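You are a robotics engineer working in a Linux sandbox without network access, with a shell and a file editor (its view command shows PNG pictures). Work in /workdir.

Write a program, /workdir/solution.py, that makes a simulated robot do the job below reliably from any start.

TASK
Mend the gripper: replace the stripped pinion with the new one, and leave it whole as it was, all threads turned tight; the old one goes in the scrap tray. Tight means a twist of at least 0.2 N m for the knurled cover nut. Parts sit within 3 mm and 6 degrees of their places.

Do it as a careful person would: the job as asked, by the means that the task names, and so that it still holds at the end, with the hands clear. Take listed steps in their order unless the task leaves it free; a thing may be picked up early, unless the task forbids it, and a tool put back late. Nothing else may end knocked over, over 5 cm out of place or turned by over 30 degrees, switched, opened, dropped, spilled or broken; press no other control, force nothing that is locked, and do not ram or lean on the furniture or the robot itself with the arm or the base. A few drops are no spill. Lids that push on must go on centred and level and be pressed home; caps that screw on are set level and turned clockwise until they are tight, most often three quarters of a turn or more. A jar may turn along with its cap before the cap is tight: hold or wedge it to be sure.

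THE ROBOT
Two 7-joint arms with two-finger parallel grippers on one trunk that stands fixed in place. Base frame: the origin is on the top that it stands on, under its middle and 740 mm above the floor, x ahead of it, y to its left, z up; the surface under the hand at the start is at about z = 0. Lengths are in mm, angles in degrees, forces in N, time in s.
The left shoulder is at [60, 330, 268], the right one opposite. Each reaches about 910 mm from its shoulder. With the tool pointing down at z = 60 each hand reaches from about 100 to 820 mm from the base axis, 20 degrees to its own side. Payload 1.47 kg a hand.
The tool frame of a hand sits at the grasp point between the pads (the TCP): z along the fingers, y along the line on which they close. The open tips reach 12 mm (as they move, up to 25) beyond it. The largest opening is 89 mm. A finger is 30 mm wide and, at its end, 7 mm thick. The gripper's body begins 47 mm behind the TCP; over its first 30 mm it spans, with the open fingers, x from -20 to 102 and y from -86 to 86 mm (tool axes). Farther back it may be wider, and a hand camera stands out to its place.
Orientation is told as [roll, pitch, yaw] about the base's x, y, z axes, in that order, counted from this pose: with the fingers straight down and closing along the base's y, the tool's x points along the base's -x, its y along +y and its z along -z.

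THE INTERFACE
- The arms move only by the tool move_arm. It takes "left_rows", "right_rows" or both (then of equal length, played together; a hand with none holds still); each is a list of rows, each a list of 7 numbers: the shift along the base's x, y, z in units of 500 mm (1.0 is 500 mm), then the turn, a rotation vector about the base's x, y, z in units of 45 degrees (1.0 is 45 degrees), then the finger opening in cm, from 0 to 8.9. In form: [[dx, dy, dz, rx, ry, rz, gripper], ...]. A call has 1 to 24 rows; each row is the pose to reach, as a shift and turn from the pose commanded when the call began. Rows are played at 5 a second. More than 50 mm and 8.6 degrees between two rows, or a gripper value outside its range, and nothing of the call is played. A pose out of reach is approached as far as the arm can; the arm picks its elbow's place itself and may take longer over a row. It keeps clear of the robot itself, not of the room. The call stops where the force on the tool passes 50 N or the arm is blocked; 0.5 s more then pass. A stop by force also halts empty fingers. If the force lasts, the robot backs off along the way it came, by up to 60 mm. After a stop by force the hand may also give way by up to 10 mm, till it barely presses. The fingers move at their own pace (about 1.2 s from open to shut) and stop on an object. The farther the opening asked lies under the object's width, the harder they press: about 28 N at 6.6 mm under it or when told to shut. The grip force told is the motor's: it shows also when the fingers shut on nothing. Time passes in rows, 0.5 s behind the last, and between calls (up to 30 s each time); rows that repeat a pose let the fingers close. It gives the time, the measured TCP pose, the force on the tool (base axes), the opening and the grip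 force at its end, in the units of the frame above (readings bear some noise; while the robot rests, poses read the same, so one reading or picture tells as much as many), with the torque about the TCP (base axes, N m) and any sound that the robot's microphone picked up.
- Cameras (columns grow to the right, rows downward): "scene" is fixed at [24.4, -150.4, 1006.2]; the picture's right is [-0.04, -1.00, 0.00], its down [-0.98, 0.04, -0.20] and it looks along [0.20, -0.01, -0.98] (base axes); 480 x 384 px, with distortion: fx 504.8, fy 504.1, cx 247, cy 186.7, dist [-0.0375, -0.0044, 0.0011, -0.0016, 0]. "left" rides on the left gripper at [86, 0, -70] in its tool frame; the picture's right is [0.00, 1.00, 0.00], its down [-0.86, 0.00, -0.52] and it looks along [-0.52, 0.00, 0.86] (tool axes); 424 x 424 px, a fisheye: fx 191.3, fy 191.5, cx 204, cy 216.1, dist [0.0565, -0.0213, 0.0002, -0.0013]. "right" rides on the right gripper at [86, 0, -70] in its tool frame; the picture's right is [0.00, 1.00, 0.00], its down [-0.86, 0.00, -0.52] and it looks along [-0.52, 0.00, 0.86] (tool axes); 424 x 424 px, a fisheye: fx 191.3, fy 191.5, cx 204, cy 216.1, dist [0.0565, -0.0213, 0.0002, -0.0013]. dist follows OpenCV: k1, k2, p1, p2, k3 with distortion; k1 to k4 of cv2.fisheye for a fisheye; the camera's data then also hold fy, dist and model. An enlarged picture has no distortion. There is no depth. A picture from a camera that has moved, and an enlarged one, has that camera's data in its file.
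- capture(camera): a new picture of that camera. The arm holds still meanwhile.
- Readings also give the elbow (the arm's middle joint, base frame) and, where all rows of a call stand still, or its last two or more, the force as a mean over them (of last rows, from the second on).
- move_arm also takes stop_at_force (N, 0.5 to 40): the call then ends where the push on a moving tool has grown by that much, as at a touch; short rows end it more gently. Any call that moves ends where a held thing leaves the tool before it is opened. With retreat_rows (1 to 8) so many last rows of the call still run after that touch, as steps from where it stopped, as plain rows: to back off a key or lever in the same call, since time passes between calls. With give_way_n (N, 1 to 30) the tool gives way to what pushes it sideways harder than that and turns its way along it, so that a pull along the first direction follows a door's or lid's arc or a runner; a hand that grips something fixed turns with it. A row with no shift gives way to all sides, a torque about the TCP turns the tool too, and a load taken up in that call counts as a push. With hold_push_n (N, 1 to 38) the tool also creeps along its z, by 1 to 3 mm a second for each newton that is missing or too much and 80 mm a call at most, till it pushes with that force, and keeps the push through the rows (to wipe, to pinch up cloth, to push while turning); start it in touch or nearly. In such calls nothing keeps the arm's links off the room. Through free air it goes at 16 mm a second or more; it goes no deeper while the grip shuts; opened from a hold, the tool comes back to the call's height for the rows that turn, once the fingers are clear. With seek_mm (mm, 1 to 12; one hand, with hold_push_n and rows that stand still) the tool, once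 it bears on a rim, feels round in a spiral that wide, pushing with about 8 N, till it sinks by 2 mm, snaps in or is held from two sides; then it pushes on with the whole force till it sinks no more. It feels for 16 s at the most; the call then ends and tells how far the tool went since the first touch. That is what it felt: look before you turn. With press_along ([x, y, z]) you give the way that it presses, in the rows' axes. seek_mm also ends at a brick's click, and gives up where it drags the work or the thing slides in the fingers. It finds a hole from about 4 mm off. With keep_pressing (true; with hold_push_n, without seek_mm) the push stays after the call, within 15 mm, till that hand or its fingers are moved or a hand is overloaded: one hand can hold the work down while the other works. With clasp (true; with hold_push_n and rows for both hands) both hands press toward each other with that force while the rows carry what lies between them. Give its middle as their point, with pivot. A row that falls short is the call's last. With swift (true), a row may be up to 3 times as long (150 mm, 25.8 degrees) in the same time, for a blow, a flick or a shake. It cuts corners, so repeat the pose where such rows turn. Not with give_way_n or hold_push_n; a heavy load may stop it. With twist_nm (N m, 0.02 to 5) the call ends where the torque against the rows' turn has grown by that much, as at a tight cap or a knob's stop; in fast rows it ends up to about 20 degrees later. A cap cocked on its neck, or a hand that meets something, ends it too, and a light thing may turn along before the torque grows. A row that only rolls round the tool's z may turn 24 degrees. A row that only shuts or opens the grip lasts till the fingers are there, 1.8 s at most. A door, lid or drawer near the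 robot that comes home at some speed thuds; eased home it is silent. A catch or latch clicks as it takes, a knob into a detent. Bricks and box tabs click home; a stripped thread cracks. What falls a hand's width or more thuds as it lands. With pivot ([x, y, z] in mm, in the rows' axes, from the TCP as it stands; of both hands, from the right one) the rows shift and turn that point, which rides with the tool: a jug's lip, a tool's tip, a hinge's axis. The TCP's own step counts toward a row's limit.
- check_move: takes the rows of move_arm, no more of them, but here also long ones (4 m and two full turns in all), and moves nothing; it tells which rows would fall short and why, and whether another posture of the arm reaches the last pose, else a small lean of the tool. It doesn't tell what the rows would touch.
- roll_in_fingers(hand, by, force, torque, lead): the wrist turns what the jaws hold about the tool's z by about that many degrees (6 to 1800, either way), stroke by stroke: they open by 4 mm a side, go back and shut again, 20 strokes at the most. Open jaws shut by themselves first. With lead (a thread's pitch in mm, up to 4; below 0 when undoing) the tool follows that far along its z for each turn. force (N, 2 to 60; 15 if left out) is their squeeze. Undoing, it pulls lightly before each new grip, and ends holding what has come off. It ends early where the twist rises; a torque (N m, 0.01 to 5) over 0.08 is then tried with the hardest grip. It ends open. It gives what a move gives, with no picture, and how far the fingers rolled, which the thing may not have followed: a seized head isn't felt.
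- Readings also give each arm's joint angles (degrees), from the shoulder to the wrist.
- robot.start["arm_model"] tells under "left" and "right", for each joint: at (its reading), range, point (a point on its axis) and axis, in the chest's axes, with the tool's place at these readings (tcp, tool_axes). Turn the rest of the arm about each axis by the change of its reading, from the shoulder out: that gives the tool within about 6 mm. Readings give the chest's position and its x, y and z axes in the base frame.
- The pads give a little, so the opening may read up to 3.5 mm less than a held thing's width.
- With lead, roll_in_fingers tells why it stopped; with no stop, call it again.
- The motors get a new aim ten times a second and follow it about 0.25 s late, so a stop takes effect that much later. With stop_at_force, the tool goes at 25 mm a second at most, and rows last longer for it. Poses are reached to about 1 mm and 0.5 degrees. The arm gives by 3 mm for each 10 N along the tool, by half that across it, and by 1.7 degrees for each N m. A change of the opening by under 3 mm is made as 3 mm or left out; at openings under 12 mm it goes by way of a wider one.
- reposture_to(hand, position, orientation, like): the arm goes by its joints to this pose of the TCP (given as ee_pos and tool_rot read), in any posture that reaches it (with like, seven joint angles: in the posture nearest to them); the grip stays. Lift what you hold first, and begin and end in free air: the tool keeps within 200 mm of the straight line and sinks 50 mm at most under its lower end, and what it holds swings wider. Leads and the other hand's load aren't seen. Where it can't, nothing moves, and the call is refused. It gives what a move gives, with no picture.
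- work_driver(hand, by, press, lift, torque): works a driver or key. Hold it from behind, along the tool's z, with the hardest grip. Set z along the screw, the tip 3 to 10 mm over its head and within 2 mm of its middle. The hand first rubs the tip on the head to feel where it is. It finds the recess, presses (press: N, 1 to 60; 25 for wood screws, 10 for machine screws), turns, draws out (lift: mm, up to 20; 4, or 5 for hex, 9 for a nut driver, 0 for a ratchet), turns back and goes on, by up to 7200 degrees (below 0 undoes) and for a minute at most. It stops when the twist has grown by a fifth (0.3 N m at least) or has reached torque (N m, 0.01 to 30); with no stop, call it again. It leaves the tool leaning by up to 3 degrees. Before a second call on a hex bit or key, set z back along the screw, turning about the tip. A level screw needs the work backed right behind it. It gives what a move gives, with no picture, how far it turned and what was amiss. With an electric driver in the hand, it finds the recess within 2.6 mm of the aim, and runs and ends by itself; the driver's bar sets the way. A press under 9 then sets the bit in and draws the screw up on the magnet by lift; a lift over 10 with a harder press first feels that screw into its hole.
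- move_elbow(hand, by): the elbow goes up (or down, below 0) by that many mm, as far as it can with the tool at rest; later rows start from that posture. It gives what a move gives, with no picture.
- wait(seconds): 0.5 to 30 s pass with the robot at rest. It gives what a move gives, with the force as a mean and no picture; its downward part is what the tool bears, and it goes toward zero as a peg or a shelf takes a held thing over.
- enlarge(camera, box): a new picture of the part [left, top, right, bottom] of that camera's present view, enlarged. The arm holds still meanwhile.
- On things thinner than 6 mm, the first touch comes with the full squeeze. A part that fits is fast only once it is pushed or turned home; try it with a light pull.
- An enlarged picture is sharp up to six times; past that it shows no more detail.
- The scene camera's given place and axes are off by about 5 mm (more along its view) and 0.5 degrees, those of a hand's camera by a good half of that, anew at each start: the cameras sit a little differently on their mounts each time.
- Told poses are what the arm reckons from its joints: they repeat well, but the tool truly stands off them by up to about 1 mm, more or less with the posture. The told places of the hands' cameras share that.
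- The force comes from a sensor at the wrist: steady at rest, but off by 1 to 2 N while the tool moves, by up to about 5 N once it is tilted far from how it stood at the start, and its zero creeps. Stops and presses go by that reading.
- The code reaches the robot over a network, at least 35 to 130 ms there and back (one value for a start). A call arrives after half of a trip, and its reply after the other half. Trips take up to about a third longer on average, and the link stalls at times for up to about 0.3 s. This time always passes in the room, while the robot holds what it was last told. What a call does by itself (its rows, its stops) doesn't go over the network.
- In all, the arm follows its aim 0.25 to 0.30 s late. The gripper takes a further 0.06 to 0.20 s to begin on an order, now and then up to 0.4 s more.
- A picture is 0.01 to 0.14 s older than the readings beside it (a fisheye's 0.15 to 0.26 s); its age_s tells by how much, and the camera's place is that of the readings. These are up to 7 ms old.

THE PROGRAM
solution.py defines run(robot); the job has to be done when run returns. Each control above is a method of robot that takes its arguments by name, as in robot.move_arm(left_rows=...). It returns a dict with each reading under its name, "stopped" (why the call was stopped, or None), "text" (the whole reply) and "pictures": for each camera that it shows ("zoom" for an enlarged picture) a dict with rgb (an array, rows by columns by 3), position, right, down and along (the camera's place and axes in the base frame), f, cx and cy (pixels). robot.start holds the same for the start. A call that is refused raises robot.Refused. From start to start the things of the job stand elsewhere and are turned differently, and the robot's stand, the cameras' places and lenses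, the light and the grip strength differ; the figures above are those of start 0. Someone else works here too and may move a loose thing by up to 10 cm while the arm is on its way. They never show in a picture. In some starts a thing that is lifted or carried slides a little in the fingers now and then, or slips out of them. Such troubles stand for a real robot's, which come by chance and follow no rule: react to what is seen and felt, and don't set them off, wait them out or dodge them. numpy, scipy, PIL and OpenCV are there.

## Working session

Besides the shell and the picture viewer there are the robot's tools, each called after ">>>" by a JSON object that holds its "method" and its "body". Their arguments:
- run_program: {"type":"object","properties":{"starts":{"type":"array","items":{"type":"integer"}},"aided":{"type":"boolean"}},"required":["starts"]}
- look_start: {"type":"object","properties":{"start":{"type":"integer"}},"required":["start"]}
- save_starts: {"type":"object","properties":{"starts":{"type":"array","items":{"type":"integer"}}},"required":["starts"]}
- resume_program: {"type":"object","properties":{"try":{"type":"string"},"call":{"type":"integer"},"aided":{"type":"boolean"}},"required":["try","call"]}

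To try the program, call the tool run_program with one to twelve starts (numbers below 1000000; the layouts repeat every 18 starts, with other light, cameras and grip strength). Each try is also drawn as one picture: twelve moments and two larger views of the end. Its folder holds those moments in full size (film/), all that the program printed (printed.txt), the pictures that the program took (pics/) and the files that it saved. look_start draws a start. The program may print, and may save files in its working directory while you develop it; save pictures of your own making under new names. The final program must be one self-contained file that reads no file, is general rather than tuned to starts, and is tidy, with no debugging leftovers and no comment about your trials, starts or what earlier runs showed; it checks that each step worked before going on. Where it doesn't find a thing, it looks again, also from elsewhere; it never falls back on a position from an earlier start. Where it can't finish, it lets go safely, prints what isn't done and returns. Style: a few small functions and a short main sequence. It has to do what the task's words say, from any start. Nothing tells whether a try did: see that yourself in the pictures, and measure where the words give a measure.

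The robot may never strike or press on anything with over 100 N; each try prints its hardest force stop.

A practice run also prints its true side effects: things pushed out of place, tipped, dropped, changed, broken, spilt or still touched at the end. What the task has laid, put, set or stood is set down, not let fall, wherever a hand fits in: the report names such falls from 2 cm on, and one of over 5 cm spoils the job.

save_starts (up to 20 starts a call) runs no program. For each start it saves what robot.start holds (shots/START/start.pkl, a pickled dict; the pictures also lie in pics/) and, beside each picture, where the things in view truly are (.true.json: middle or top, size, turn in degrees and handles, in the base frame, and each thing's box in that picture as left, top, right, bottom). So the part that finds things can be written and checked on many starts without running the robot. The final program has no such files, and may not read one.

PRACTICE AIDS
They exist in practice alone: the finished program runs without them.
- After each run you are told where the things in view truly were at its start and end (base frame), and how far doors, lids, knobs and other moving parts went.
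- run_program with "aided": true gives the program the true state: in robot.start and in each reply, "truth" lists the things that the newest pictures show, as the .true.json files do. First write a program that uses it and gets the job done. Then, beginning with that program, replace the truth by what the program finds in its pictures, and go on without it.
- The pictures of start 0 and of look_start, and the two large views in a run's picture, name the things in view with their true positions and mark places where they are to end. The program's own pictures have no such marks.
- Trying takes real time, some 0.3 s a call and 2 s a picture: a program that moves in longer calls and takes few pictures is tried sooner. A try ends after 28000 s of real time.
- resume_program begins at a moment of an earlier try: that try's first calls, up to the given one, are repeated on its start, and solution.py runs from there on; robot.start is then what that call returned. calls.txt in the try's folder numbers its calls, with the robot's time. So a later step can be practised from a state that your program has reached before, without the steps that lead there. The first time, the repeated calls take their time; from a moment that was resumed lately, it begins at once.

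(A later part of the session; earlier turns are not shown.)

```bash
cd /workdir; cat > dev/lg.sh <<'E'
#!/bin/bash
# usage: lg.sh run_start from_regex [n lines]
grep -v 'check\]' /workdir/runs/$1/log.txt | sed -e 's/ j7=[-0-9.]*//' -e 's/ g=[0-9.]*//' -e 's/ E=\[[^]]*\]//' -e 's/ Tz=[-0-9.]*//' -e 's/stopped in row/STOP/' -e 's/(left hand): the force on the tool/f/' | cut -c1-${4:-200} | sed -n "/$2/,\$p" | head -${3:-60}
E
dev/lg.sh 025_start0 'STEP fit_nuts' 90
```

```text
==== STEP fit_nuts
  [422 l n9 o36 ] t=486.9 [105.2, -159.8, 200.3] r=[-0.1, 0.1, 91.9] w=35.9 F=[0.4, 0.5, -0.5] J=[66, 6, 19, 115, -2, 59, -2]
  [423 l n1 o0 ] t=487.9 [105.6, -160.2, 200.6] r=[0.0, 0.1, 91.9] w=35.9 F=[0.4, 0.3, -0.4] J=[75, 6, 10, 115, -1, 60, -3]
  [425 l n1 o36 ] t=488.8 [104.3, -159.1, 199.8] r=[0.0, 0.1, 91.8] w=35.9 F=[0.5, 0.6, -0.4] J=[75, 6, 10, 115, -1, 59, -2]
FIT fit030 nut guess [ 105.1  -159.65   15.  ] 84.62 -> [ 104.44 -159.82   15.  ] 84.13 score 0.68 TRUE [105.0, -160.0] top 15.0 yaw 158.0 tilt 0
  [430 l n11 o36 ] t=493.0 [104.3, -160.4, 79.4] r=[-0.1, -0.2, 91.8] w=35.9 F=[0.3, 0.5, -0.4] J=[74, 17, 11, 122, -5, 41, 0]
  [432 l n1 o36 ] t=493.9 [104.1, -159.2, 79.2] r=[-0.1, -0.2, 91.8] w=35.9 F=[0.3, 0.8, -0.5] J=[74, 17, 11, 123, -5, 41, 0]
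FIT fit031 nut guess [ 104.44 -159.82   15.  ] 84.13 -> [ 105.02 -159.49   15.  ] 88.55 score 0.63 TRUE [105.0, -160.0] top 15.0 yaw 158.0 tilt 0
  [435 l n1 o36 ] t=495.9 [105.4, -159.3, 60.3] r=[0.0, 0.3, 91.3] w=35.9 F=[0.3, 0.4, -0.7] J=[74, 19, 11, 124, -6, 38, 0]
  [436 l n8 o36 {'stop_at_force': 6}] t=498.1 [105.5, -160.4, 28.9] r=[0.2, 0.0, 91.7] w=35.9 F=[0.3, 0.5, -0.5] J=[74, 23, 10, 123, -7, 34, 1]
  [437 l n1 o0 ] t=499.5 [105.4, -160.4, 28.9] r=[0.2, 0.0, 91.7] w=25.9 F=[0.3, 0.5, -0.3] J=[74, 23, 10, 123, -7, 34, 1]
  [438 l n6 o0 {'stop_at_force': 8}] t=501.3 [105.1, -159.7, 35.9] r=[0.2, 0.0, 91.7] w=25.9 F=[0.4, 0.6, -1.0] J=[74, 22, 10, 124, -6, 35, 1]
  [439 l n3 o0 {'stop_at_force': 12}] t=502.5 [104.9, -159.5, 46.9] r=[-0.3, 0.0, 91.7] w=25.9 F=[0.2, 0.4, -1.0] J=[74, 21, 10, 124, -7, 36, 1]
  [442 l n19 o0 ] t=507.1 [257.1, -179.8, 140.3] r=[-0.2, -0.1, 0.3] w=25.9 F=[0.2, 0.6, -0.8] J=[54, 20, 16, 107, -7, 54, -106]
  [444 l n1 o0 ] t=508.0 [257.5, -179.5, 140.3] r=[-0.2, -0.1, 0.5] w=25.9 F=[0.3, 0.6, -0.7] J=[54, 20, 16, 107, -7, 54, -106]
FIT fit032 nut guess [ 258.44 -179.54  126.4 ] 0.35 -> [ 259.7  -179.75  124.93] 0.35 score 0.53 TRUE [257.0, -180.0] top 127.0 yaw 67.0 tilt 1
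HOLD [  0.92   0.   -13.9 ] -0.15 -> [  2.17  -0.22 -15.38] -0.15
  [447 l n1 o0 ] t=510.0 [256.6, -178.8, 133.0] r=[0.2, -0.1, 0.0] w=25.9 F=[0.5, 0.6, -1.0] J=[55, 21, 16, 107, -7, 53, -106]
  [448 l n1 o0 ] t=510.8 [255.5, -179.2, 128.3] r=[0.2, 0.4, 0.5] w=25.9 F=[0.5, 0.7, -0.9] J=[54, 21, 16, 107, -7, 53, -106]
  [449 l n10 o0 {'stop_at_force': 5}] t=513.0 [255.5, -179.5, 123.5] r=[-0.3, -0.1, 0.5] w=25.9 F=[0.6, 0.7, -0.1] J=[54, 21, 16, 108, -7, 51, -106] STOP 8 f changed by as much as was asked; the comma
TOUCH nut off [-0.47 -0.33  1.12  0.25]
  [451 l n1 o36 ] t=515.1 [255.5, -179.5, 123.4] r=[-0.3, -0.1, 0.5] w=35.6 F=[0.5, 0.5, -0.6] J=[54, 22, 16, 108, -7, 51, -106] heard: thud
  [452 l n2 o36 ] t=516.1 [256.0, -179.1, 173.3] r=[0.2, -0.1, 0.5] w=35.6 F=[0.2, 0.4, -0.7] J=[54, 18, 17, 104, -6, 59, -106]
FIT fit033 nut guess [ 258.14 -179.37  107.  ] 0.35 -> [ 262.1  -175.72   98.29] -0.22 score 0.02 TRUE [132.0, -100.0] top 15.0 yaw 135.0 tilt 180
SITS nut across 3.84 along 9.5
  [457 l n9 o36 ] t=520.2 [257.7, -179.6, 200.2] r=[-0.2, -0.1, 0.5] w=35.6 F=[0.3, 0.6, -0.7] J=[53, 16, 18, 102, -6, 62, -107]
  [458 l n1 o0 ] t=521.2 [257.4, -179.7, 200.6] r=[-0.1, 0.1, 0.4] w=35.6 F=[-0.2, 0.1, -0.6] J=[66, 16, 3, 102, -1, 63, -110]
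  [460 l n1 o36 ] t=522.1 [258.0, -179.4, 199.5] r=[-0.1, 0.0, 0.5] w=35.6 F=[0.4, 0.3, -0.3] J=[66, 16, 3, 102, -1, 62, -110]
FIT fit034 nut guess [ 257.7  -179.78  108.13] 0.35 -> [ 251.4  -171.31  108.13] -0.58 score 0.12 TRUE [132.0, -100.0] top 15.0 yaw 135.0 tilt 180
  [465 l n13 o36 ] t=526.6 [343.6, -179.7, 379.8] r=[0.1, -0.1, 0.0] w=35.6 F=[0.4, 0.5, -1.0] J=[59, 26, 4, 56, -2, 97, -118]
  [467 l n1 o36 ] t=527.5 [343.6, -179.6, 379.6] r=[0.1, -0.1, 0.0] w=35.6 F=[0.1, 0.4, -0.8] J=[59, 26, 4, 56, -2, 97, -118]
  [472 l n20 o36 ] t=533.6 [129.9, -100.5, 200.7] r=[0.0, 0.2, 97.5] w=35.6 F=[0.3, 0.3, -0.6] J=[74, -5, 7, 127, 1, 58, -2]
  [474 l n1 o36 ] t=534.5 [130.2, -100.8, 199.5] r=[0.0, 0.1, 97.4] w=35.6 F=[0.4, 0.6, -0.6] J=[74, -5, 7, 127, 1, 58, -2]
FIT fit035 nut guess [ 130.14 -100.29   15.  ] 90.0 -> [131.38 -99.28  15.  ] 89.96 score 0.46 TRUE [132.0, -100.0] top 15.0 yaw 135.0 tilt 180
  [479 l n11 o36 ] t=538.8 [131.4, -99.1, 80.0] r=[0.0, -0.4, 97.4] w=35.6 F=[0.3, 0.6, -0.7] J=[79, 8, 2, 135, 0, 38, -2]
  [481 l n1 o36 ] t=539.7 [131.5, -98.8, 79.1] r=[0.0, 0.1, 97.4] w=35.6 F=[0.5, 0.8, -0.7] J=[79, 7, 2, 135, 0, 37, -2]
FIT fit036 nut guess [131.38 -99.28  15.  ] 89.96 -> [ 132.34 -100.96   15.  ] 89.92 score 0.28 TRUE [132.0, -100.0] top 15.0 yaw 135.0 tilt 180
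  [486 l n19 o36 ] t=545.5 [425.0, 203.2, 199.9] r=[0.1, 0.5, 75.3] w=35.6 F=[0.3, 0.4, -0.6] J=[53, -17, -32, 136, -10, 58, -78]
  [487 l n1 o0 ] t=547.0 [425.0, 203.3, 199.9] r=[0.0, 0.1, 75.3] w=35.6 F=[0.5, 0.7, -0.5] J=[19, -14, 0, 136, 0, 58, -86]
  [489 l n1 o36 ] t=547.8 [425.0, 203.3, 199.8] r=[0.0, 0.0, 74.8] w=35.6 F=[0.5, 0.7, -0.5] J=[19, -14, 0, 136, 0, 58, -86]
FIT fit037 nut guess [425.14 203.71  15.  ] 180.0 -> [424.84 201.37  15.  ] -179.79 score 0.65 TRUE [425.0, 201.0] top 15.0 yaw 174.0 tilt 0
  [494 l n19 o36 ] t=553.7 [425.5, 201.9, 79.3] r=[0.2, -0.3, 165.5] w=35.6 F=[0.4, 0.6, -0.5] J=[18, 0, 1, 145, 0, 36, 4]
  [496 l n1 o36 ] t=554.5 [423.8, 201.0, 80.4] r=[0.1, 0.2, 164.9] w=35.6 F=[0.5, 0.5, -0.4] J=[18, -1, 1, 146, 0, 35, 4]
FIT fit038 nut guess [424.84 201.37  15.  ] -179.79 -> [424.92 201.4   15.  ] -179.23 score 0.73 TRUE [425.0, 201.0] top 15.0 yaw 174.0 tilt 0
  [499 l n1 o36 ] t=556.5 [425.6, 201.2, 58.7] r=[-0.4, 0.0, 165.5] w=35.6 F=[0.6, 0.4, -0.6] J=[18, 3, 1, 146, -1, 31, 6]
  [500 l n8 o36 {'stop_at_force': 6}] t=558.7 [424.4, 201.8, 29.8] r=[0.1, 0.2, 165.4] w=35.6 F=[0.4, 0.7, -0.6] J=[18, 8, 1, 147, 0, 26, 5]
  [501 l n1 o0 ] t=559.9 [424.4, 201.9, 29.9] r=[0.1, 0.2, 164.9] w=25.7 F=[0.5, 0.7, -0.1] J=[18, 8, 1, 147, 0, 26, 4]
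  [502 l n6 o0 {'stop_at_force': 8}] t=561.7 [424.4, 201.8, 37.1] r=[0.2, -0.3, 164.9] w=25.7 F=[0.4, 0.7, -0.8] J=[18, 7, 2, 146, 0, 28, 4]
  [503 l n3 o0 {'stop_at_force': 12}] t=562.9 [424.1, 201.5, 47.9] r=[-0.4, 0.1, 164.9] w=25.7 F=[0.5, 0.4, -1.4] J=[18, 4, 1, 146, -1, 29, 5]
  [506 l n20 o0 ] t=565.9 [411.7, 55.5, 200.0] r=[0.2, -0.1, 170.9] w=0.0 F=[0.2, 0.7, -1.0] J=[25, -3, 13, 125, 1, 58, 28] heard: thud STOP 11 (left hand): the held thing left the tool; the commanded
SLIPPED nut [411.7  55.5 200.  170.9]
  [507 l n1 o36 ] t=567.5 [411.9, 55.5, 200.4] r=[0.3, 0.0, 170.9] w=35.9 F=[0.2, 0.8, -0.9] J=[25, -3, 13, 125, 1, 58, 28]
  [510 l n9 o36 ] t=570.1 [411.8, 55.4, 199.9] r=[0.3, 0.0, 148.3] w=35.9 F=[0.8, 0.8, -0.5] J=[25, -3, 13, 125, 1, 58, 5]
  [512 l n1 o36 ] t=571.0 [411.7, 55.4, 199.8] r=[-0.2, -0.3, 148.4] w=35.9 F=[0.5, 0.6, -0.5] J=[25, -2, 13, 124, 0, 58, 6]
FIT fit039 nut guess [411.7  55.5  15. ] 170.77 -> [413.06  46.01  15.  ] 170.29 score 0.04 TRUE [423.0, 98.0] top 15.0 yaw 179.0 tilt 0
  [517 l n24 o36 ] t=577.7 [479.5, 54.5, 380.0] r=[0.0, 0.1, 30.5] w=35.9 F=[0.2, 0.4, -0.5] J=[22, 6, 12, 85, -1, 89, -115]
  [519 l n5 o36 ] t=579.3 [497.9, 55.1, 380.0] r=[-0.1, 0.1, 0.1] w=35.9 F=[0.3, 0.6, -0.5] J=[20, 10, 13, 81, -2, 90, -146]
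  [521 l n1 o36 ] t=580.2 [497.0, 56.2, 380.2] r=[-0.1, 0.0, 0.2] w=35.9 F=[0.4, 0.3, -0.7] J=[20, 9, 13, 81, -2, 90, -146]
NOTICED nut [411.7  55.5  15. ] [420.14  99.71  15.  ]
NOTICED nut [424.64 201.26  15.  ] [420.14  99.71  15.  ]
  [526 l n20 o36 ] t=586.4 [420.3, 99.1, 199.7] r=[0.0, -0.2, 89.8] w=35.9 F=[0.6, 0.4, -0.5] J=[20, -6, 12, 128, 1, 58, -58]
  [528 l n1 o36 ] t=587.2 [420.3, 100.2, 200.7] r=[0.0, -0.2, 89.9] w=35.9 F=[0.6, 0.5, -0.6] J=[20, -6, 12, 128, 1, 58, -59]
FIT fit040 nut guess [420.14  99.71  15.  ] 0.0 -> [422.43  99.23  15.  ] 0.22 score 0.67 TRUE [423.0, 98.0] top 15.0 yaw 179.0 tilt 0
Traceback (most recent call last):
  File "solution.py", line 1159, in run
    steps[0](bench)
    ~~~~~~~~^^^^^^^
  File "solution.py", line 1128, in fit_nuts
    if not all([fit_nut(bench, nut) for nut in bench.nuts]):
                ~~~~~~~^^^^^^^^^^^^
  File "solution.py", line 1087, in fit_nut
    carry(bench, hand, nut, to_seat)
    ~~~~~^^^^^^^^^^^^^^^^^^^^^^^^^^^
  File "solution.py", line 900, in carry
    take(bench, hand, part)
    ~~~~^^^^^^^^^^^^^^^^^^^
  File "solution.py", line 888, in take
    if not reach_for(bench, hand, part):
           ~~~~~~~~~^^^^^^^^^^^^^^^^^^^
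  File "solution.py", line 859, in reach_for
    goal = travel(bench, hand, grips(bench, hand, part), hover=50, but=part)
  File "solution.py", line 707, in travel
    raise NoWay(f'the {hand.side} hand finds no way there')
<run_path>.NoWay: the left hand finds no way there

  [533 l n21 o36 ] t=593.6 [437.9, 367.9, 400.0] r=[0.0, 0.0, -179.6] w=35.9 F=[0.3, 0.8, -1.1] J=[-2, -17, -3, 106, -1, 91, -4]
  [535 l n1 o36 ] t=594.5 [437.9, 367.8, 400.0] r=[-0.1, 0.1, 179.9] w=35.9 F=[0.2, 0.8, -0.7] J=[-2, -18, -3, 106, -1, 91, -5]
```

```bash
cd /workdir; dev/lg.sh 025_start1 'STEP fit_nuts' 200 | grep -v '^  \[.* n[0-9]* o36 \]' | head -70
```

```text
==== STEP fit_nuts
FIT fit034 nut guess [ 164.17 -119.75   15.  ] 101.57 -> [ 164.08 -120.42   15.  ] 101.07 score 0.59 TRUE [165.0, -120.0] top 15.0 yaw 96.0 tilt 0
FIT fit035 nut guess [ 164.08 -120.42   15.  ] 101.07 -> [ 164.17 -119.5    15.  ] 96.05 score 0.74 TRUE [165.0, -120.0] top 15.0 yaw 96.0 tilt 0
  [484 l n8 o36 {'stop_at_force': 6}] t=546.7 [163.6, -119.4, 29.5] r=[-0.2, -0.2, 100.9] w=36.0 F=[0.4, 0.3, 0.5] J=[65, 19, 12, 130, -7, 32, 3]
  [485 l n1 o0 ] t=548.1 [163.8, -119.3, 29.3] r=[-0.5, 0.2, 100.9] w=26.0 F=[-0.1, 0.3, 1.1] J=[65, 19, 11, 131, -8, 31, 4]
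  [486 l n6 o0 {'stop_at_force': 8}] t=549.9 [163.9, -119.6, 36.6] r=[0.2, 0.1, 101.0] w=26.0 F=[0.1, 0.4, 0.2] J=[64, 18, 12, 131, -6, 32, 2]
  [487 l n3 o0 {'stop_at_force': 12}] t=551.1 [163.9, -119.1, 47.2] r=[0.2, 0.1, 100.9] w=26.0 F=[0.0, 0.3, 0.2] J=[64, 16, 13, 130, -6, 34, 2]
  [490 l n20 o0 ] t=556.0 [351.1, 20.5, 200.1] r=[0.0, 0.1, 179.8] w=26.0 F=[0.2, 0.6, 0.3] J=[44, -7, 3, 129, 0, 58, 46]
  [492 l n2 o0 ] t=557.0 [351.7, 19.4, 141.0] r=[0.1, 0.0, 179.8] w=26.0 F=[0.1, 0.4, 0.5] J=[44, -1, 3, 134, 0, 47, 46]
FIT fit036 nut guess [351.91  19.37 126.7 ] 179.95 -> [350.67  19.18 126.4 ] 179.95 score 0.5 TRUE [352.0, 19.0] top 126.0 yaw 175.0 tilt 0
HOLD [ -0.21  -0.   -14.3 ] 0.15 -> [  0.93   0.3  -14.2 ] 0.15
  [495 l n1 o0 ] t=559.0 [352.3, 20.1, 132.0] r=[0.0, 0.0, -179.7] w=26.0 F=[0.0, 0.2, 0.7] J=[44, 0, 3, 135, 0, 46, 47]
  [496 l n1 o0 ] t=559.8 [352.7, 20.0, 127.0] r=[-0.2, -0.4, 179.8] w=26.0 F=[0.3, 0.4, 0.5] J=[44, 0, 3, 134, 0, 46, 46]
  [497 l n9 o0 {'stop_at_force': 5}] t=561.6 [352.4, 20.0, 123.0] r=[0.2, 0.1, 179.8] w=26.0 F=[-0.5, 0.6, 0.9] J=[44, 0, 3, 135, 0, 44, 46] STOP 6 f changed by as much as was asked; the commanded pos
TOUCH nut off [-0.13 -0.28  1.9  -0.11]
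FIT fit037 nut guess [351.6   19.98 107.  ] 179.95 -> [351.28  20.23 106.63] 179.43 score 0.68 TRUE [352.0, 20.0] top 107.0 yaw 148.0 tilt 0
SITS nut across 0.26 along 0.48
FIT fit038 nut guess [351.6   19.98 107.  ] 179.43 -> [351.67  19.79 107.  ] 178.91 score 0.73 TRUE [352.0, 20.0] top 107.0 yaw 148.0 tilt 0
FIT fit039 nut guess [351.67  19.79 107.  ] 178.91 -> [351.28  19.94 107.  ] 179.0 score 0.71 TRUE [352.0, 20.0] top 107.0 yaw 148.0 tilt 0
  [518 l n8 o36 {'stop_at_force': 6}] t=578.2 [351.2, 19.0, 121.8] r=[0.0, 0.0, 178.8] w=36.0 F=[0.0, 0.3, 0.7] J=[43, 1, 4, 135, 0, 44, 46]
  [523 l n1 o0 ] t=582.1 [351.9, 20.3, 121.6] r=[0.0, 0.0, -71.5] w=26.0 F=[-2.6, -0.2, 1.2] J=[42, 1, 5, 135, 0, 44, 155]
  [524 l n1 o0 ] t=582.9 [351.9, 20.3, 121.6] r=[0.0, 0.1, -71.5] w=26.0 F=[-3.6, 2.6, 4.1] J=[42, 1, 5, 135, 0, 44, 155]
  [525 l n14 o0 {'twist_nm': 0.13}] t=587.1 [352.0, 20.1, 120.6] r=[-0.1, 0.3, -21.8] w=25.6 F=[-2.9, 1.2, 1.6] J=[36, 1, 11, 135, 0, 44, -155]
  [531 l n1 o0 ] t=593.9 [351.9, 20.3, 121.2] r=[0.0, 0.0, -71.7] w=26.0 F=[2.1, 0.3, 1.0] J=[35, 1, 11, 135, 0, 44, 155]
  [532 l n1 o0 ] t=594.7 [351.9, 20.3, 121.2] r=[0.0, 0.0, -71.8] w=26.0 F=[0.4, 1.4, 3.5] J=[35, 1, 11, 135, 0, 44, 155]
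  [533 l n14 o0 {'twist_nm': 0.13}] t=598.1 [351.9, 20.2, 120.3] r=[0.0, 0.0, -21.5] w=26.0 F=[1.0, 0.7, 1.0] J=[31, 1, 16, 135, 0, 44, -154]
  [539 l n1 o0 ] t=604.8 [351.9, 20.2, 119.9] r=[-0.1, 0.3, -71.5] w=26.0 F=[0.7, 0.3, 0.8] J=[31, 1, 16, 135, 0, 44, 156]
  [540 l n1 o0 ] t=605.6 [351.8, 20.3, 119.9] r=[0.0, -0.1, -71.4] w=26.0 F=[0.6, 2.8, 3.1] J=[31, 1, 16, 136, 0, 44, 156]
  [541 l n14 o0 {'twist_nm': 0.13}] t=609.4 [351.8, 20.4, 119.0] r=[-0.1, 0.1, -21.4] w=26.0 F=[0.3, 0.9, 1.0] J=[27, 1, 20, 135, 0, 44, -154]
  [547 l n1 o0 ] t=616.3 [351.9, 20.1, 119.8] r=[0.0, -0.1, -71.8] w=25.6 F=[1.1, 0.6, 1.4] J=[29, 1, 18, 136, 0, 44, 155]
  [548 l n1 o0 ] t=617.1 [351.9, 20.1, 119.8] r=[0.0, -0.1, -71.8] w=25.6 F=[1.2, 2.8, 3.6] J=[29, 1, 18, 136, 0, 44, 155]
  [549 l n14 o0 {'twist_nm': 0.13}] t=621.3 [351.8, 20.1, 118.9] r=[0.1, -0.2, -21.5] w=25.6 F=[0.8, 2.7, 3.8] J=[25, 1, 22, 136, -1, 44, -154]
  [555 l n1 o0 ] t=627.7 [351.8, 20.1, 118.2] r=[0.1, 0.0, -72.1] w=25.6 F=[1.6, 0.3, 1.1] J=[27, 1, 19, 136, -1, 44, 155]
  [556 l n1 o0 ] t=628.5 [351.8, 20.1, 118.2] r=[0.1, 0.0, -72.1] w=25.6 F=[0.2, 1.2, 3.6] J=[27, 1, 19, 136, -1, 44, 155]
  [557 l n14 o0 {'twist_nm': 0.13}] t=631.9 [352.0, 20.2, 117.6] r=[0.0, 0.3, -21.8] w=25.6 F=[0.4, 0.2, 1.0] J=[23, 1, 24, 135, -1, 44, -155]
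  [563 l n1 o0 ] t=638.6 [351.9, 20.6, 117.6] r=[-0.3, -0.1, -72.0] w=26.0 F=[2.6, 1.4, 0.8] J=[27, 1, 20, 136, 0, 43, 155]
  [564 l n1 o0 ] t=639.4 [351.8, 20.5, 117.6] r=[0.0, 0.2, -71.8] w=26.0 F=[2.0, 2.8, 3.0] J=[27, 1, 20, 135, -1, 44, 156]
  [565 l n14 o0 {'twist_nm': 0.13}] t=642.8 [351.5, 20.4, 116.5] r=[0.0, 0.2, -21.5] w=26.0 F=[1.6, 0.5, 1.5] J=[22, 1, 24, 135, -1, 44, -154]
  [571 l n1 o0 ] t=649.5 [351.8, 19.9, 116.4] r=[0.1, 0.1, -71.8] w=26.0 F=[2.3, 1.3, 0.7] J=[26, 1, 21, 136, -1, 43, 156]
  [572 l n1 o0 ] t=650.4 [351.8, 19.9, 116.4] r=[0.0, 0.0, -71.9] w=26.0 F=[0.5, 2.3, 3.3] J=[26, 1, 21, 136, -1, 43, 155]
  [573 l n14 o0 {'twist_nm': 0.13}] t=653.8 [351.8, 20.0, 115.4] r=[0.2, -0.2, -21.7] w=26.0 F=[0.6, 3.1, 3.9] J=[21, 1, 26, 136, -1, 43, -154]
  [579 l n1 o0 ] t=660.4 [351.7, 19.8, 116.2] r=[0.3, 0.1, -71.7] w=25.6 F=[0.7, 0.4, 0.6] J=[26, 1, 21, 136, -1, 43, 156]
  [580 l n1 o0 ] t=661.2 [351.8, 19.9, 116.2] r=[0.1, -0.2, -71.7] w=25.6 F=[-0.5, 1.5, 3.5] J=[26, 1, 21, 136, -1, 43, 156]
  [581 l n14 o0 {'twist_nm': 0.13}] t=662.1 [351.8, 19.7, 115.9] r=[0.1, -0.2, -76.1] w=25.6 F=[1.3, -0.7, 0.6] J=[26, 1, 21, 136, -1, 43, 151] STOP 2 (left hand): the torque grew by the amount asked;
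BEARS in the stroke from -0.02
  [588 l n1 o0 ] t=667.4 [351.8, 19.8, 115.9] r=[0.0, -0.1, -71.7] w=26.0 F=[0.5, 1.2, 1.5] J=[26, 1, 21, 136, -1, 43, 156]
  [589 l n11 o0 {'twist_nm': 0.4}] t=672.2 [351.3, 19.8, 115.8] r=[0.0, 0.1, 33.7] w=26.0 F=[-0.5, 0.2, 0.8] J=[22, 1, 25, 136, -1, 43, -99]
  [592 l n1 o0 ] t=675.6 [351.3, 19.8, 115.8] r=[0.0, 0.1, 33.6] w=26.0 F=[0.4, 0.2, 0.8] J=[22, 1, 25, 136, -1, 43, -99]
TWIST idle 0.01 gripped -0.01
  [594 l n12 o0 {'twist_nm': 0.24}] t=678.7 [351.2, 19.9, 115.7] r=[0.0, 0.1, 17.8] w=25.6 F=[-0.3, 1.3, 2.2] J=[22, 1, 25, 136, -1, 43, -115] STOP 5 (left hand): the torque grew by the amount asked; 
FIT fit040 nut guess [351.6   19.98 101.  ] 0.0 -> [351.71  20.17 101.79] -0.48 score 0.57 TRUE [352.0, 20.0] top 101.0 yaw 124.0 tilt 0
SITS nut across 0.58 along -0.59
FIT fit041 nut guess [444.11 299.85  15.  ] 178.16 -> [444.44 299.77  15.  ] 177.66 score 0.62 TRUE [445.0, 300.0] top 15.0 yaw -177.0 tilt 0
FIT fit042 nut guess [444.44 299.77  15.  ] 177.66 -> [444.09 300.03  15.  ] 174.44 score 0.66 TRUE [445.0, 300.0] top 15.0 yaw -177.0 tilt 0
  [615 l n8 o36 {'stop_at_force': 6}] t=698.6 [443.4, 300.5, 29.5] r=[0.3, 0.1, 170.5] w=35.6 F=[0.2, 0.4, 0.9] J=[-9, 8, 13, 147, -3, 26, -3]
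  [616 l n1 o0 ] t=699.8 [443.4, 300.5, 29.4] r=[0.3, 0.1, 170.5] w=25.6 F=[0.1, 0.4, 0.6] J=[-9, 8, 13, 147, -3, 26, -3]
  [617 l n6 o0 {'stop_at_force': 8}] t=701.5 [443.5, 300.0, 36.7] r=[-0.4, -0.1, 170.5] w=25.6 F=[0.3, 0.5, 0.2] J=[-9, 6, 13, 147, -4, 27, -2]
  [618 l n3 o0 {'stop_at_force': 12}] t=702.8 [443.4, 300.4, 47.0] r=[0.3, 0.1, 170.5] w=25.6 F=[0.4, 0.8, 0.4] J=[-9, 5, 13, 147, -2, 29, -4]
  [621 l n12 o0 ] t=706.0 [256.8, 20.1, 200.4] r=[0.1, 0.0, 179.8] w=25.6 F=[0.6, 0.7, 0.6] J=[10, -26, 44, 139, 20, 61, 41]
  [622 l n1 o0 ] t=707.7 [256.9, 19.8, 200.4] r=[0.2, -0.3, 179.8] w=25.6 F=[0.2, 0.5, 0.3] J=[55, -18, 2, 140, 1, 58, 56]
  [624 l n2 o0 ] t=708.8 [256.7, 20.5, 140.2] r=[-0.2, 0.2, -179.7] w=25.6 F=[0.3, 0.5, 0.1] J=[55, -12, 3, 146, 0, 47, 58]
FIT fit043 nut guess [257.48  20.55 125.8 ] -179.76 -> [255.77  20.35 123.45] -179.76 score 0.54 TRUE [258.0, 20.0] top 124.0 yaw -167.0 tilt 0
HOLD [ -0.73   0.   -14.4 ] -0.06 -> [  0.99   0.2  -17.25] -0.06
  [627 l n1 o0 ] t=710.7 [258.6, 19.7, 134.8] r=[-0.1, 0.2, 179.8] w=25.6 F=[0.1, 0.4, 0.3] J=[54, -12, 3, 146, 0, 46, 57]
  [628 l n1 o0 ] t=711.5 [258.7, 19.9, 130.5] r=[0.3, -0.1, -179.7] w=25.6 F=[0.3, 0.6, 0.2] J=[54, -11, 3, 146, 1, 45, 57]
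  [629 l n10 o0 {'stop_at_force': 5}] t=713.6 [258.7, 19.7, 125.9] r=[-0.1, 0.2, -179.7] w=25.6 F=[0.1, 0.5, 1.0] J=[54, -10, 3, 146, 0, 44, 57] STOP 8 f changed by as much as was asked; the commanded
TOUCH nut off [ 0.12 -0.39  1.65  0.18]
FIT fit044 nut guess [257.6   19.89 107.  ] -179.76 -> [266.74  19.46 115.04] -179.22 score 0.06 TRUE [269.0, 26.0] top 115.0 yaw 146.0 tilt 48
SITS nut across 3.71 along -11.6
FIT fit045 nut guess [257.77  19.52 108.65] -179.76 -> [273.5   26.21 108.65] 176.73 score 0.27 TRUE [269.0, 26.0] top 115.0 yaw 146.0 tilt 48
```

```bash
cd /workdir; dev/lg.sh 025_start7 'STEP fit_nuts' 400 | grep -v '^  \[.* n[0-9]* o36 \]' | grep -v twist_nm | tail -75
```

```text
  [433 l n1 o0 ] t=490.7 [73.1, -36.4, 200.3] r=[-0.1, 0.2, 89.7] w=35.6 F=[0.0, 0.3, 0.0] J=[85, -18, 3, 140, 1, 58, -3]
FIT fit033 nut guess [ 72.79 -35.87  15.  ] 180.0 -> [ 75.74 -35.88  15.  ] -179.5 score 0.43 TRUE [76.0, -34.0] top 15.0 yaw -162.0 tilt 180
FIT fit034 nut guess [ 75.74 -35.88  15.  ] -179.5 -> [ 75.37 -33.79  15.  ] 174.12 score 0.34 TRUE [76.0, -34.0] top 15.0 yaw -162.0 tilt 180
  [493 l n1 o0 ] t=507.8 [433.7, 371.1, 200.0] r=[0.1, 0.1, -164.7] w=35.6 F=[0.1, 0.1, -0.6] J=[-11, -16, 4, 138, 1, 58, 8]
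FIT fit035 nut guess [433.79 370.13  15.  ] 180.0 -> [434.8  369.93  15.  ] -179.49 score 0.71 TRUE [435.0, 370.0] top 15.0 yaw -164.0 tilt 0
FIT fit036 nut guess [434.8  369.93  15.  ] -179.49 -> [433.97 369.71  15.  ] 177.53 score 0.59 TRUE [435.0, 370.0] top 15.0 yaw -164.0 tilt 0
  [506 l n8 o36 {'stop_at_force': 6}] t=518.1 [433.5, 369.8, 29.3] r=[0.0, 0.0, -164.7] w=35.6 F=[-0.1, 0.8, 0.0] J=[-10, 6, 4, 149, -1, 25, 10]
  [507 l n1 o0 ] t=519.6 [433.4, 369.8, 29.3] r=[0.0, 0.0, -164.7] w=26.0 F=[-0.1, 0.7, -0.1] J=[-10, 6, 4, 149, -1, 25, 10]
  [508 l n6 o0 {'stop_at_force': 8}] t=521.4 [433.9, 369.4, 36.5] r=[0.0, 0.0, -164.7] w=26.0 F=[-0.5, 0.3, -0.7] J=[-10, 5, 4, 148, -1, 26, 10]
  [509 l n3 o0 {'stop_at_force': 12}] t=522.6 [433.7, 369.2, 47.2] r=[0.0, 0.0, -164.7] w=26.0 F=[0.1, 0.2, -0.7] J=[-10, 3, 4, 148, 0, 29, 10]
  [512 l n20 o0 ] t=527.5 [207.6, -29.4, 200.6] r=[0.1, -0.3, -180.0] w=25.6 F=[0.1, 0.5, -0.7] J=[21, -19, 44, 136, 16, 59, 55]
  [513 l n1 o0 ] t=529.2 [207.5, -29.0, 200.5] r=[0.0, 0.1, -179.9] w=25.6 F=[-0.2, 0.3, -0.4] J=[66, -14, 2, 136, 0, 58, 67]
  [515 l n2 o0 ] t=530.3 [207.5, -29.9, 140.1] r=[0.2, 0.1, -180.0] w=25.6 F=[-0.2, 0.1, -1.0] J=[65, -8, 3, 142, 0, 46, 67]
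FIT fit037 nut guess [208.05 -29.95 125.8 ] -179.77 -> [207.82 -30.33 126.47] -179.77 score 0.52 TRUE [209.0, -30.0] top 126.0 yaw -171.0 tilt 0
HOLD [ -0.53   0.   -14.3 ] 0.23 -> [ -0.19   0.61 -13.63] 0.13
  [518 l n1 o0 ] t=532.3 [207.6, -30.1, 131.3] r=[0.0, -0.4, 179.6] w=25.6 F=[0.0, 0.1, -0.8] J=[65, -7, 3, 142, 1, 45, 66]
  [519 l n1 o0 ] t=533.1 [207.6, -29.2, 127.6] r=[0.1, 0.1, -180.0] w=25.6 F=[-0.3, 0.3, -0.4] J=[65, -7, 3, 143, 0, 44, 67]
  [520 l n10 o0 {'stop_at_force': 5}] t=535.4 [207.2, -29.5, 120.9] r=[0.1, 0.1, -180.0] w=25.6 F=[0.0, -0.5, 0.1] J=[64, -6, 3, 143, 0, 43, 68] STOP 9 f changed by as much as was asked; the commanded
TOUCH nut off [-0.5  -0.18  0.27  0.06]
FIT fit038 nut guess [207.79 -29.93 107.  ] -179.87 -> [207.68 -30.22 107.88] -179.4 score 0.65 TRUE [208.0, -30.0] top 107.0 yaw -170.0 tilt 0
SITS nut across 0.62 along -0.7
FIT fit039 nut guess [207.79 -29.93 107.  ] -179.4 -> [207.62 -30.02 107.  ] -178.8 score 0.7 TRUE [208.0, -30.0] top 107.0 yaw -170.0 tilt 0
FIT fit040 nut guess [207.62 -30.02 107.  ] -178.8 -> [207.5  -30.23 107.  ] -178.25 score 0.75 TRUE [208.0, -30.0] top 107.0 yaw -170.0 tilt 0
  [541 l n8 o36 {'stop_at_force': 6}] t=552.5 [207.6, -30.1, 121.8] r=[0.3, 0.1, -178.7] w=35.6 F=[-0.1, 0.5, 0.1] J=[63, -6, 5, 143, 1, 43, 68]
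  [546 l n1 o0 ] t=556.2 [208.1, -30.1, 121.7] r=[0.1, 0.1, -92.8] w=25.6 F=[-0.2, 0.5, -0.2] J=[55, -6, 12, 142, 2, 43, 154]
  [547 l n1 o0 ] t=557.0 [208.1, -30.0, 121.7] r=[0.1, -0.3, -92.8] w=25.6 F=[-0.8, 1.1, 2.3] J=[55, -6, 12, 143, 2, 43, 153]
  [554 l n1 o0 ] t=567.4 [207.9, -30.2, 120.4] r=[0.0, 0.0, -92.7] w=26.0 F=[-0.1, 0.3, 0.0] J=[57, -6, 11, 143, 2, 43, 154]
  [555 l n1 o0 ] t=568.2 [207.9, -30.2, 120.4] r=[0.0, 0.0, -92.7] w=26.0 F=[-0.1, 0.5, 0.2] J=[57, -6, 11, 143, 2, 43, 154]
  [562 l n1 o0 ] t=578.3 [207.8, -29.6, 119.0] r=[-0.1, -0.1, -93.0] w=26.0 F=[0.0, 0.6, 0.0] J=[57, -6, 10, 143, 2, 43, 153]
  [563 l n1 o0 ] t=579.1 [207.8, -29.6, 119.0] r=[-0.1, -0.1, -93.0] w=26.0 F=[-0.3, 0.6, 0.1] J=[57, -6, 10, 143, 2, 43, 153]
  [570 l n1 o0 ] t=589.5 [207.8, -30.0, 118.7] r=[-0.1, 0.0, -92.6] w=26.0 F=[-3.2, 0.4, 0.1] J=[59, -6, 9, 143, 1, 43, 154]
  [571 l n1 o0 ] t=590.3 [207.8, -30.0, 118.7] r=[0.0, -0.1, -92.6] w=26.0 F=[-2.1, 1.4, 2.1] J=[59, -6, 9, 143, 1, 43, 154]
  [578 l n1 o0 ] t=600.7 [207.9, -29.8, 117.6] r=[-0.1, -0.3, -92.7] w=25.6 F=[-0.3, 0.5, -0.1] J=[46, -6, 22, 143, 4, 42, 152]
  [579 l n1 o0 ] t=601.5 [207.9, -29.9, 117.6] r=[-0.1, 0.1, -92.7] w=25.6 F=[-0.9, 1.8, 2.4] J=[46, -6, 22, 143, 3, 43, 152]
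  [586 l n1 o0 ] t=611.6 [207.9, -30.7, 117.0] r=[-0.3, 0.2, -92.5] w=25.6 F=[0.8, -2.3, -0.4] J=[51, -5, 17, 143, 2, 43, 153]
  [587 l n1 o0 ] t=612.5 [207.8, -30.7, 116.9] r=[-0.1, 0.1, -92.5] w=25.6 F=[-0.2, 0.3, 2.3] J=[51, -5, 17, 143, 2, 43, 154]
  [594 l n1 o0 ] t=622.8 [207.8, -30.2, 116.6] r=[0.1, -0.2, -92.4] w=26.0 F=[-0.7, 0.5, -0.1] J=[48, -6, 20, 143, 3, 42, 153]
  [595 l n1 o0 ] t=623.6 [207.8, -30.4, 116.6] r=[0.1, 0.3, -92.4] w=26.0 F=[-0.9, 1.3, 2.5] J=[48, -6, 20, 143, 2, 43, 154]
BEARS in the stroke from 0.83
  [603 l n1 o0 ] t=635.2 [207.7, -29.7, 115.9] r=[0.1, -0.2, -92.4] w=26.0 F=[0.8, 0.3, -0.1] J=[39, -6, 29, 143, 4, 42, 152]
  [607 l n1 o0 ] t=642.6 [207.8, -29.5, 115.5] r=[0.0, -0.3, 12.2] w=25.6 F=[-0.5, 1.4, -0.6] J=[51, -5, 17, 143, 2, 42, -102]
TWIST idle -0.01 gripped -0.03
FIT fit041 nut guess [207.79 -29.93 101.  ] 0.0 -> [207.93 -29.52 101.66] -0.53 score 0.59 TRUE [208.0, -30.0] top 101.0 yaw 162.0 tilt 0
SITS nut across 0.63 along -0.46
FIT fit042 nut guess [433.98 369.49  15.  ] -167.17 -> [417.81 382.65  15.  ] -167.66 score 0.01 TRUE [208.0, -30.0] top 101.0 yaw 162.0 tilt 0
  [627 l n1 o0 ] t=664.6 [482.0, 416.8, 378.9] r=[0.0, 0.0, 74.7] w=35.6 F=[-0.1, 0.1, -0.3] J=[-11, -8, -1, 101, 0, 87, -117]
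  [659 l n1 o0 ] t=701.8 [340.6, -29.5, 380.3] r=[-0.1, 0.1, 0.2] w=35.6 F=[0.1, 0.4, 0.0] J=[46, -4, 6, 96, 0, 88, -128]
  [667 l n1 o0 ] t=710.3 [73.2, -36.3, 199.2] r=[0.1, 0.2, 89.7] w=35.6 F=[0.1, 0.3, -0.1] J=[85, -18, 3, 140, 1, 58, -3]
FIT fit043 nut guess [ 72.79 -35.87  15.  ] 180.0 -> [ 75.66 -34.11  15.  ] -179.55 score 0.38 TRUE [76.0, -34.0] top 15.0 yaw -162.0 tilt 180
FIT fit044 nut guess [ 75.66 -34.11  15.  ] -179.55 -> [ 75.88 -35.88  15.  ] -178.88 score 0.33 TRUE [76.0, -34.0] top 15.0 yaw -162.0 tilt 180
FIT fit045 nut guess [ 73.79 -35.87  15.  ] 180.0 -> [ 75.85 -36.03  15.  ] -179.98 score 0.4 TRUE [76.0, -34.0] top 15.0 yaw -162.0 tilt 180
FIT fit046 nut guess [ 75.85 -36.03  15.  ] -179.98 -> [ 75.54 -33.82  15.  ] 174.99 score 0.34 TRUE [76.0, -34.0] top 15.0 yaw -162.0 tilt 180
  [815 l n1 o0 ] t=756.4 [404.0, 139.0, 328.1] r=[-0.1, 0.0, 0.2] w=35.6 F=[-0.4, 0.2, -0.4] J=[29, -17, 0, 118, 0, 79, -151]
  [823 l n1 o0 ] t=762.6 [241.3, -30.7, 379.4] r=[-0.1, 0.1, -0.4] w=35.6 F=[-0.3, 0.6, -0.1] J=[61, -14, 2, 106, 0, 87, -118]
  [831 l n1 o0 ] t=771.1 [72.7, -35.8, 199.9] r=[-0.1, 0.2, 90.0] w=35.6 F=[0.0, 0.1, 0.0] J=[85, -18, 3, 140, 1, 58, -3]
FIT fit047 nut guess [ 72.79 -35.87  15.  ] 180.0 -> [ 75.79 -34.1   15.  ] 179.85 score 0.38 TRUE [76.0, -34.0] top 15.0 yaw -162.0 tilt 180
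FIT fit048 nut guess [ 75.79 -34.1   15.  ] 179.85 -> [ 76.61 -35.34  15.  ] 179.78 score 0.27 TRUE [76.0, -34.0] top 15.0 yaw -162.0 tilt 180
Traceback (most recent call last):
  File "solution.py", line 1159, in run
    steps[0](bench)
    ~~~~~~~~^^^^^^^
  File "solution.py", line 1128, in fit_nuts
    if not all([fit_nut(bench, nut) for nut in bench.nuts]):
                ~~~~~~~^^^^^^^^^^^^
  File "solution.py", line 1087, in fit_nut
    carry(bench, hand, nut, to_seat)
    ~~~~~^^^^^^^^^^^^^^^^^^^^^^^^^^^
  File "solution.py", line 900, in carry
    take(bench, hand, part)
    ~~~~^^^^^^^^^^^^^^^^^^^
  File "solution.py", line 892, in take
    raise Trouble(f'the {part.kind.name} could not be picked up')
<run_path>.Trouble: the nut could not be picked up

  [891 l n1 o0 ] t=790.7 [436.5, 384.4, 399.0] r=[0.2, 0.0, 179.7] w=35.6 F=[-0.2, 0.7, -0.3] J=[-16, -17, 6, 106, 2, 91, -10]
```

```bash
cd /workdir; dev/lg.sh 025_start9 'STEP fit_new' 60; grep 'check\]' runs/025_start9/log.txt | tail -5
```

```text
==== STEP fit_new_pinion
  [281 l n11 o26 ] t=341.7 [274.6, -161.3, 199.3] r=[-0.2, 0.0, 90.1] w=25.7 F=[0.4, 0.1, 0.1] J=[67, 14, -1, 104, 0, 62, -24]
  [283 l n1 o26 ] t=342.6 [273.3, -160.7, 200.0] r=[0.2, -0.1, 90.0] w=25.7 F=[0.1, 0.2, 0.3] J=[67, 14, 0, 104, 0, 62, -24]
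FIT fit017 new pinion guess [ 274.06 -154.94   26.  ] 90.0 -> [ 274.77 -144.56   26.  ] 88.53 score 0.77 TRUE [275.0, -145.0] top 26.0 yaw 44.0 tilt 0
Traceback (most recent call last):
  File "solution.py", line 1159, in run
    steps[0](bench)
    ~~~~~~~~^^^^^^^
  File "solution.py", line 1120, in fit_new_pinion
    carry(bench, bench.worker, bench.new, to_seat)
    ~~~~~^^^^^^^^^^^^^^^^^^^^^^^^^^^^^^^^^^^^^^^^^
  File "solution.py", line 900, in carry
    take(bench, hand, part)
    ~~~~^^^^^^^^^^^^^^^^^^^
  File "solution.py", line 888, in take
    if not reach_for(bench, hand, part):
           ~~~~~~~~~^^^^^^^^^^^^^^^^^^^
  File "solution.py", line 859, in reach_for
    goal = travel(bench, hand, grips(bench, hand, part), hover=50, but=part)
  File "solution.py", line 707, in travel
    raise NoWay(f'the {hand.side} hand finds no way there')
<run_path>.NoWay: the left hand finds no way there

  [286 l n1 o36 ] t=345.7 [273.4, -160.8, 200.1] r=[0.2, -0.1, 90.0] w=35.6 F=[0.2, 0.3, 0.1] J=[67, 14, -1, 104, 0, 62, -24]
  [289 l n21 o36 ] t=350.8 [436.0, 386.2, 400.4] r=[0.4, 0.1, 180.0] w=35.6 F=[-0.3, 0.4, 0.2] J=[29, -21, -29, 106, -10, 92, 1]
  [290 l n1 o0 ] t=352.4 [436.0, 386.4, 400.2] r=[-0.1, 0.1, -180.0] w=35.6 F=[-0.1, 0.3, 0.3] J=[-7, -17, -1, 106, 0, 91, -8]
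  [292 l n1 o36 ] t=353.2 [435.2, 385.6, 400.0] r=[-0.1, 0.1, -180.0] w=35.6 F=[0.0, 0.3, 0.3] J=[-7, -18, -1, 106, 0, 91, -8]
```

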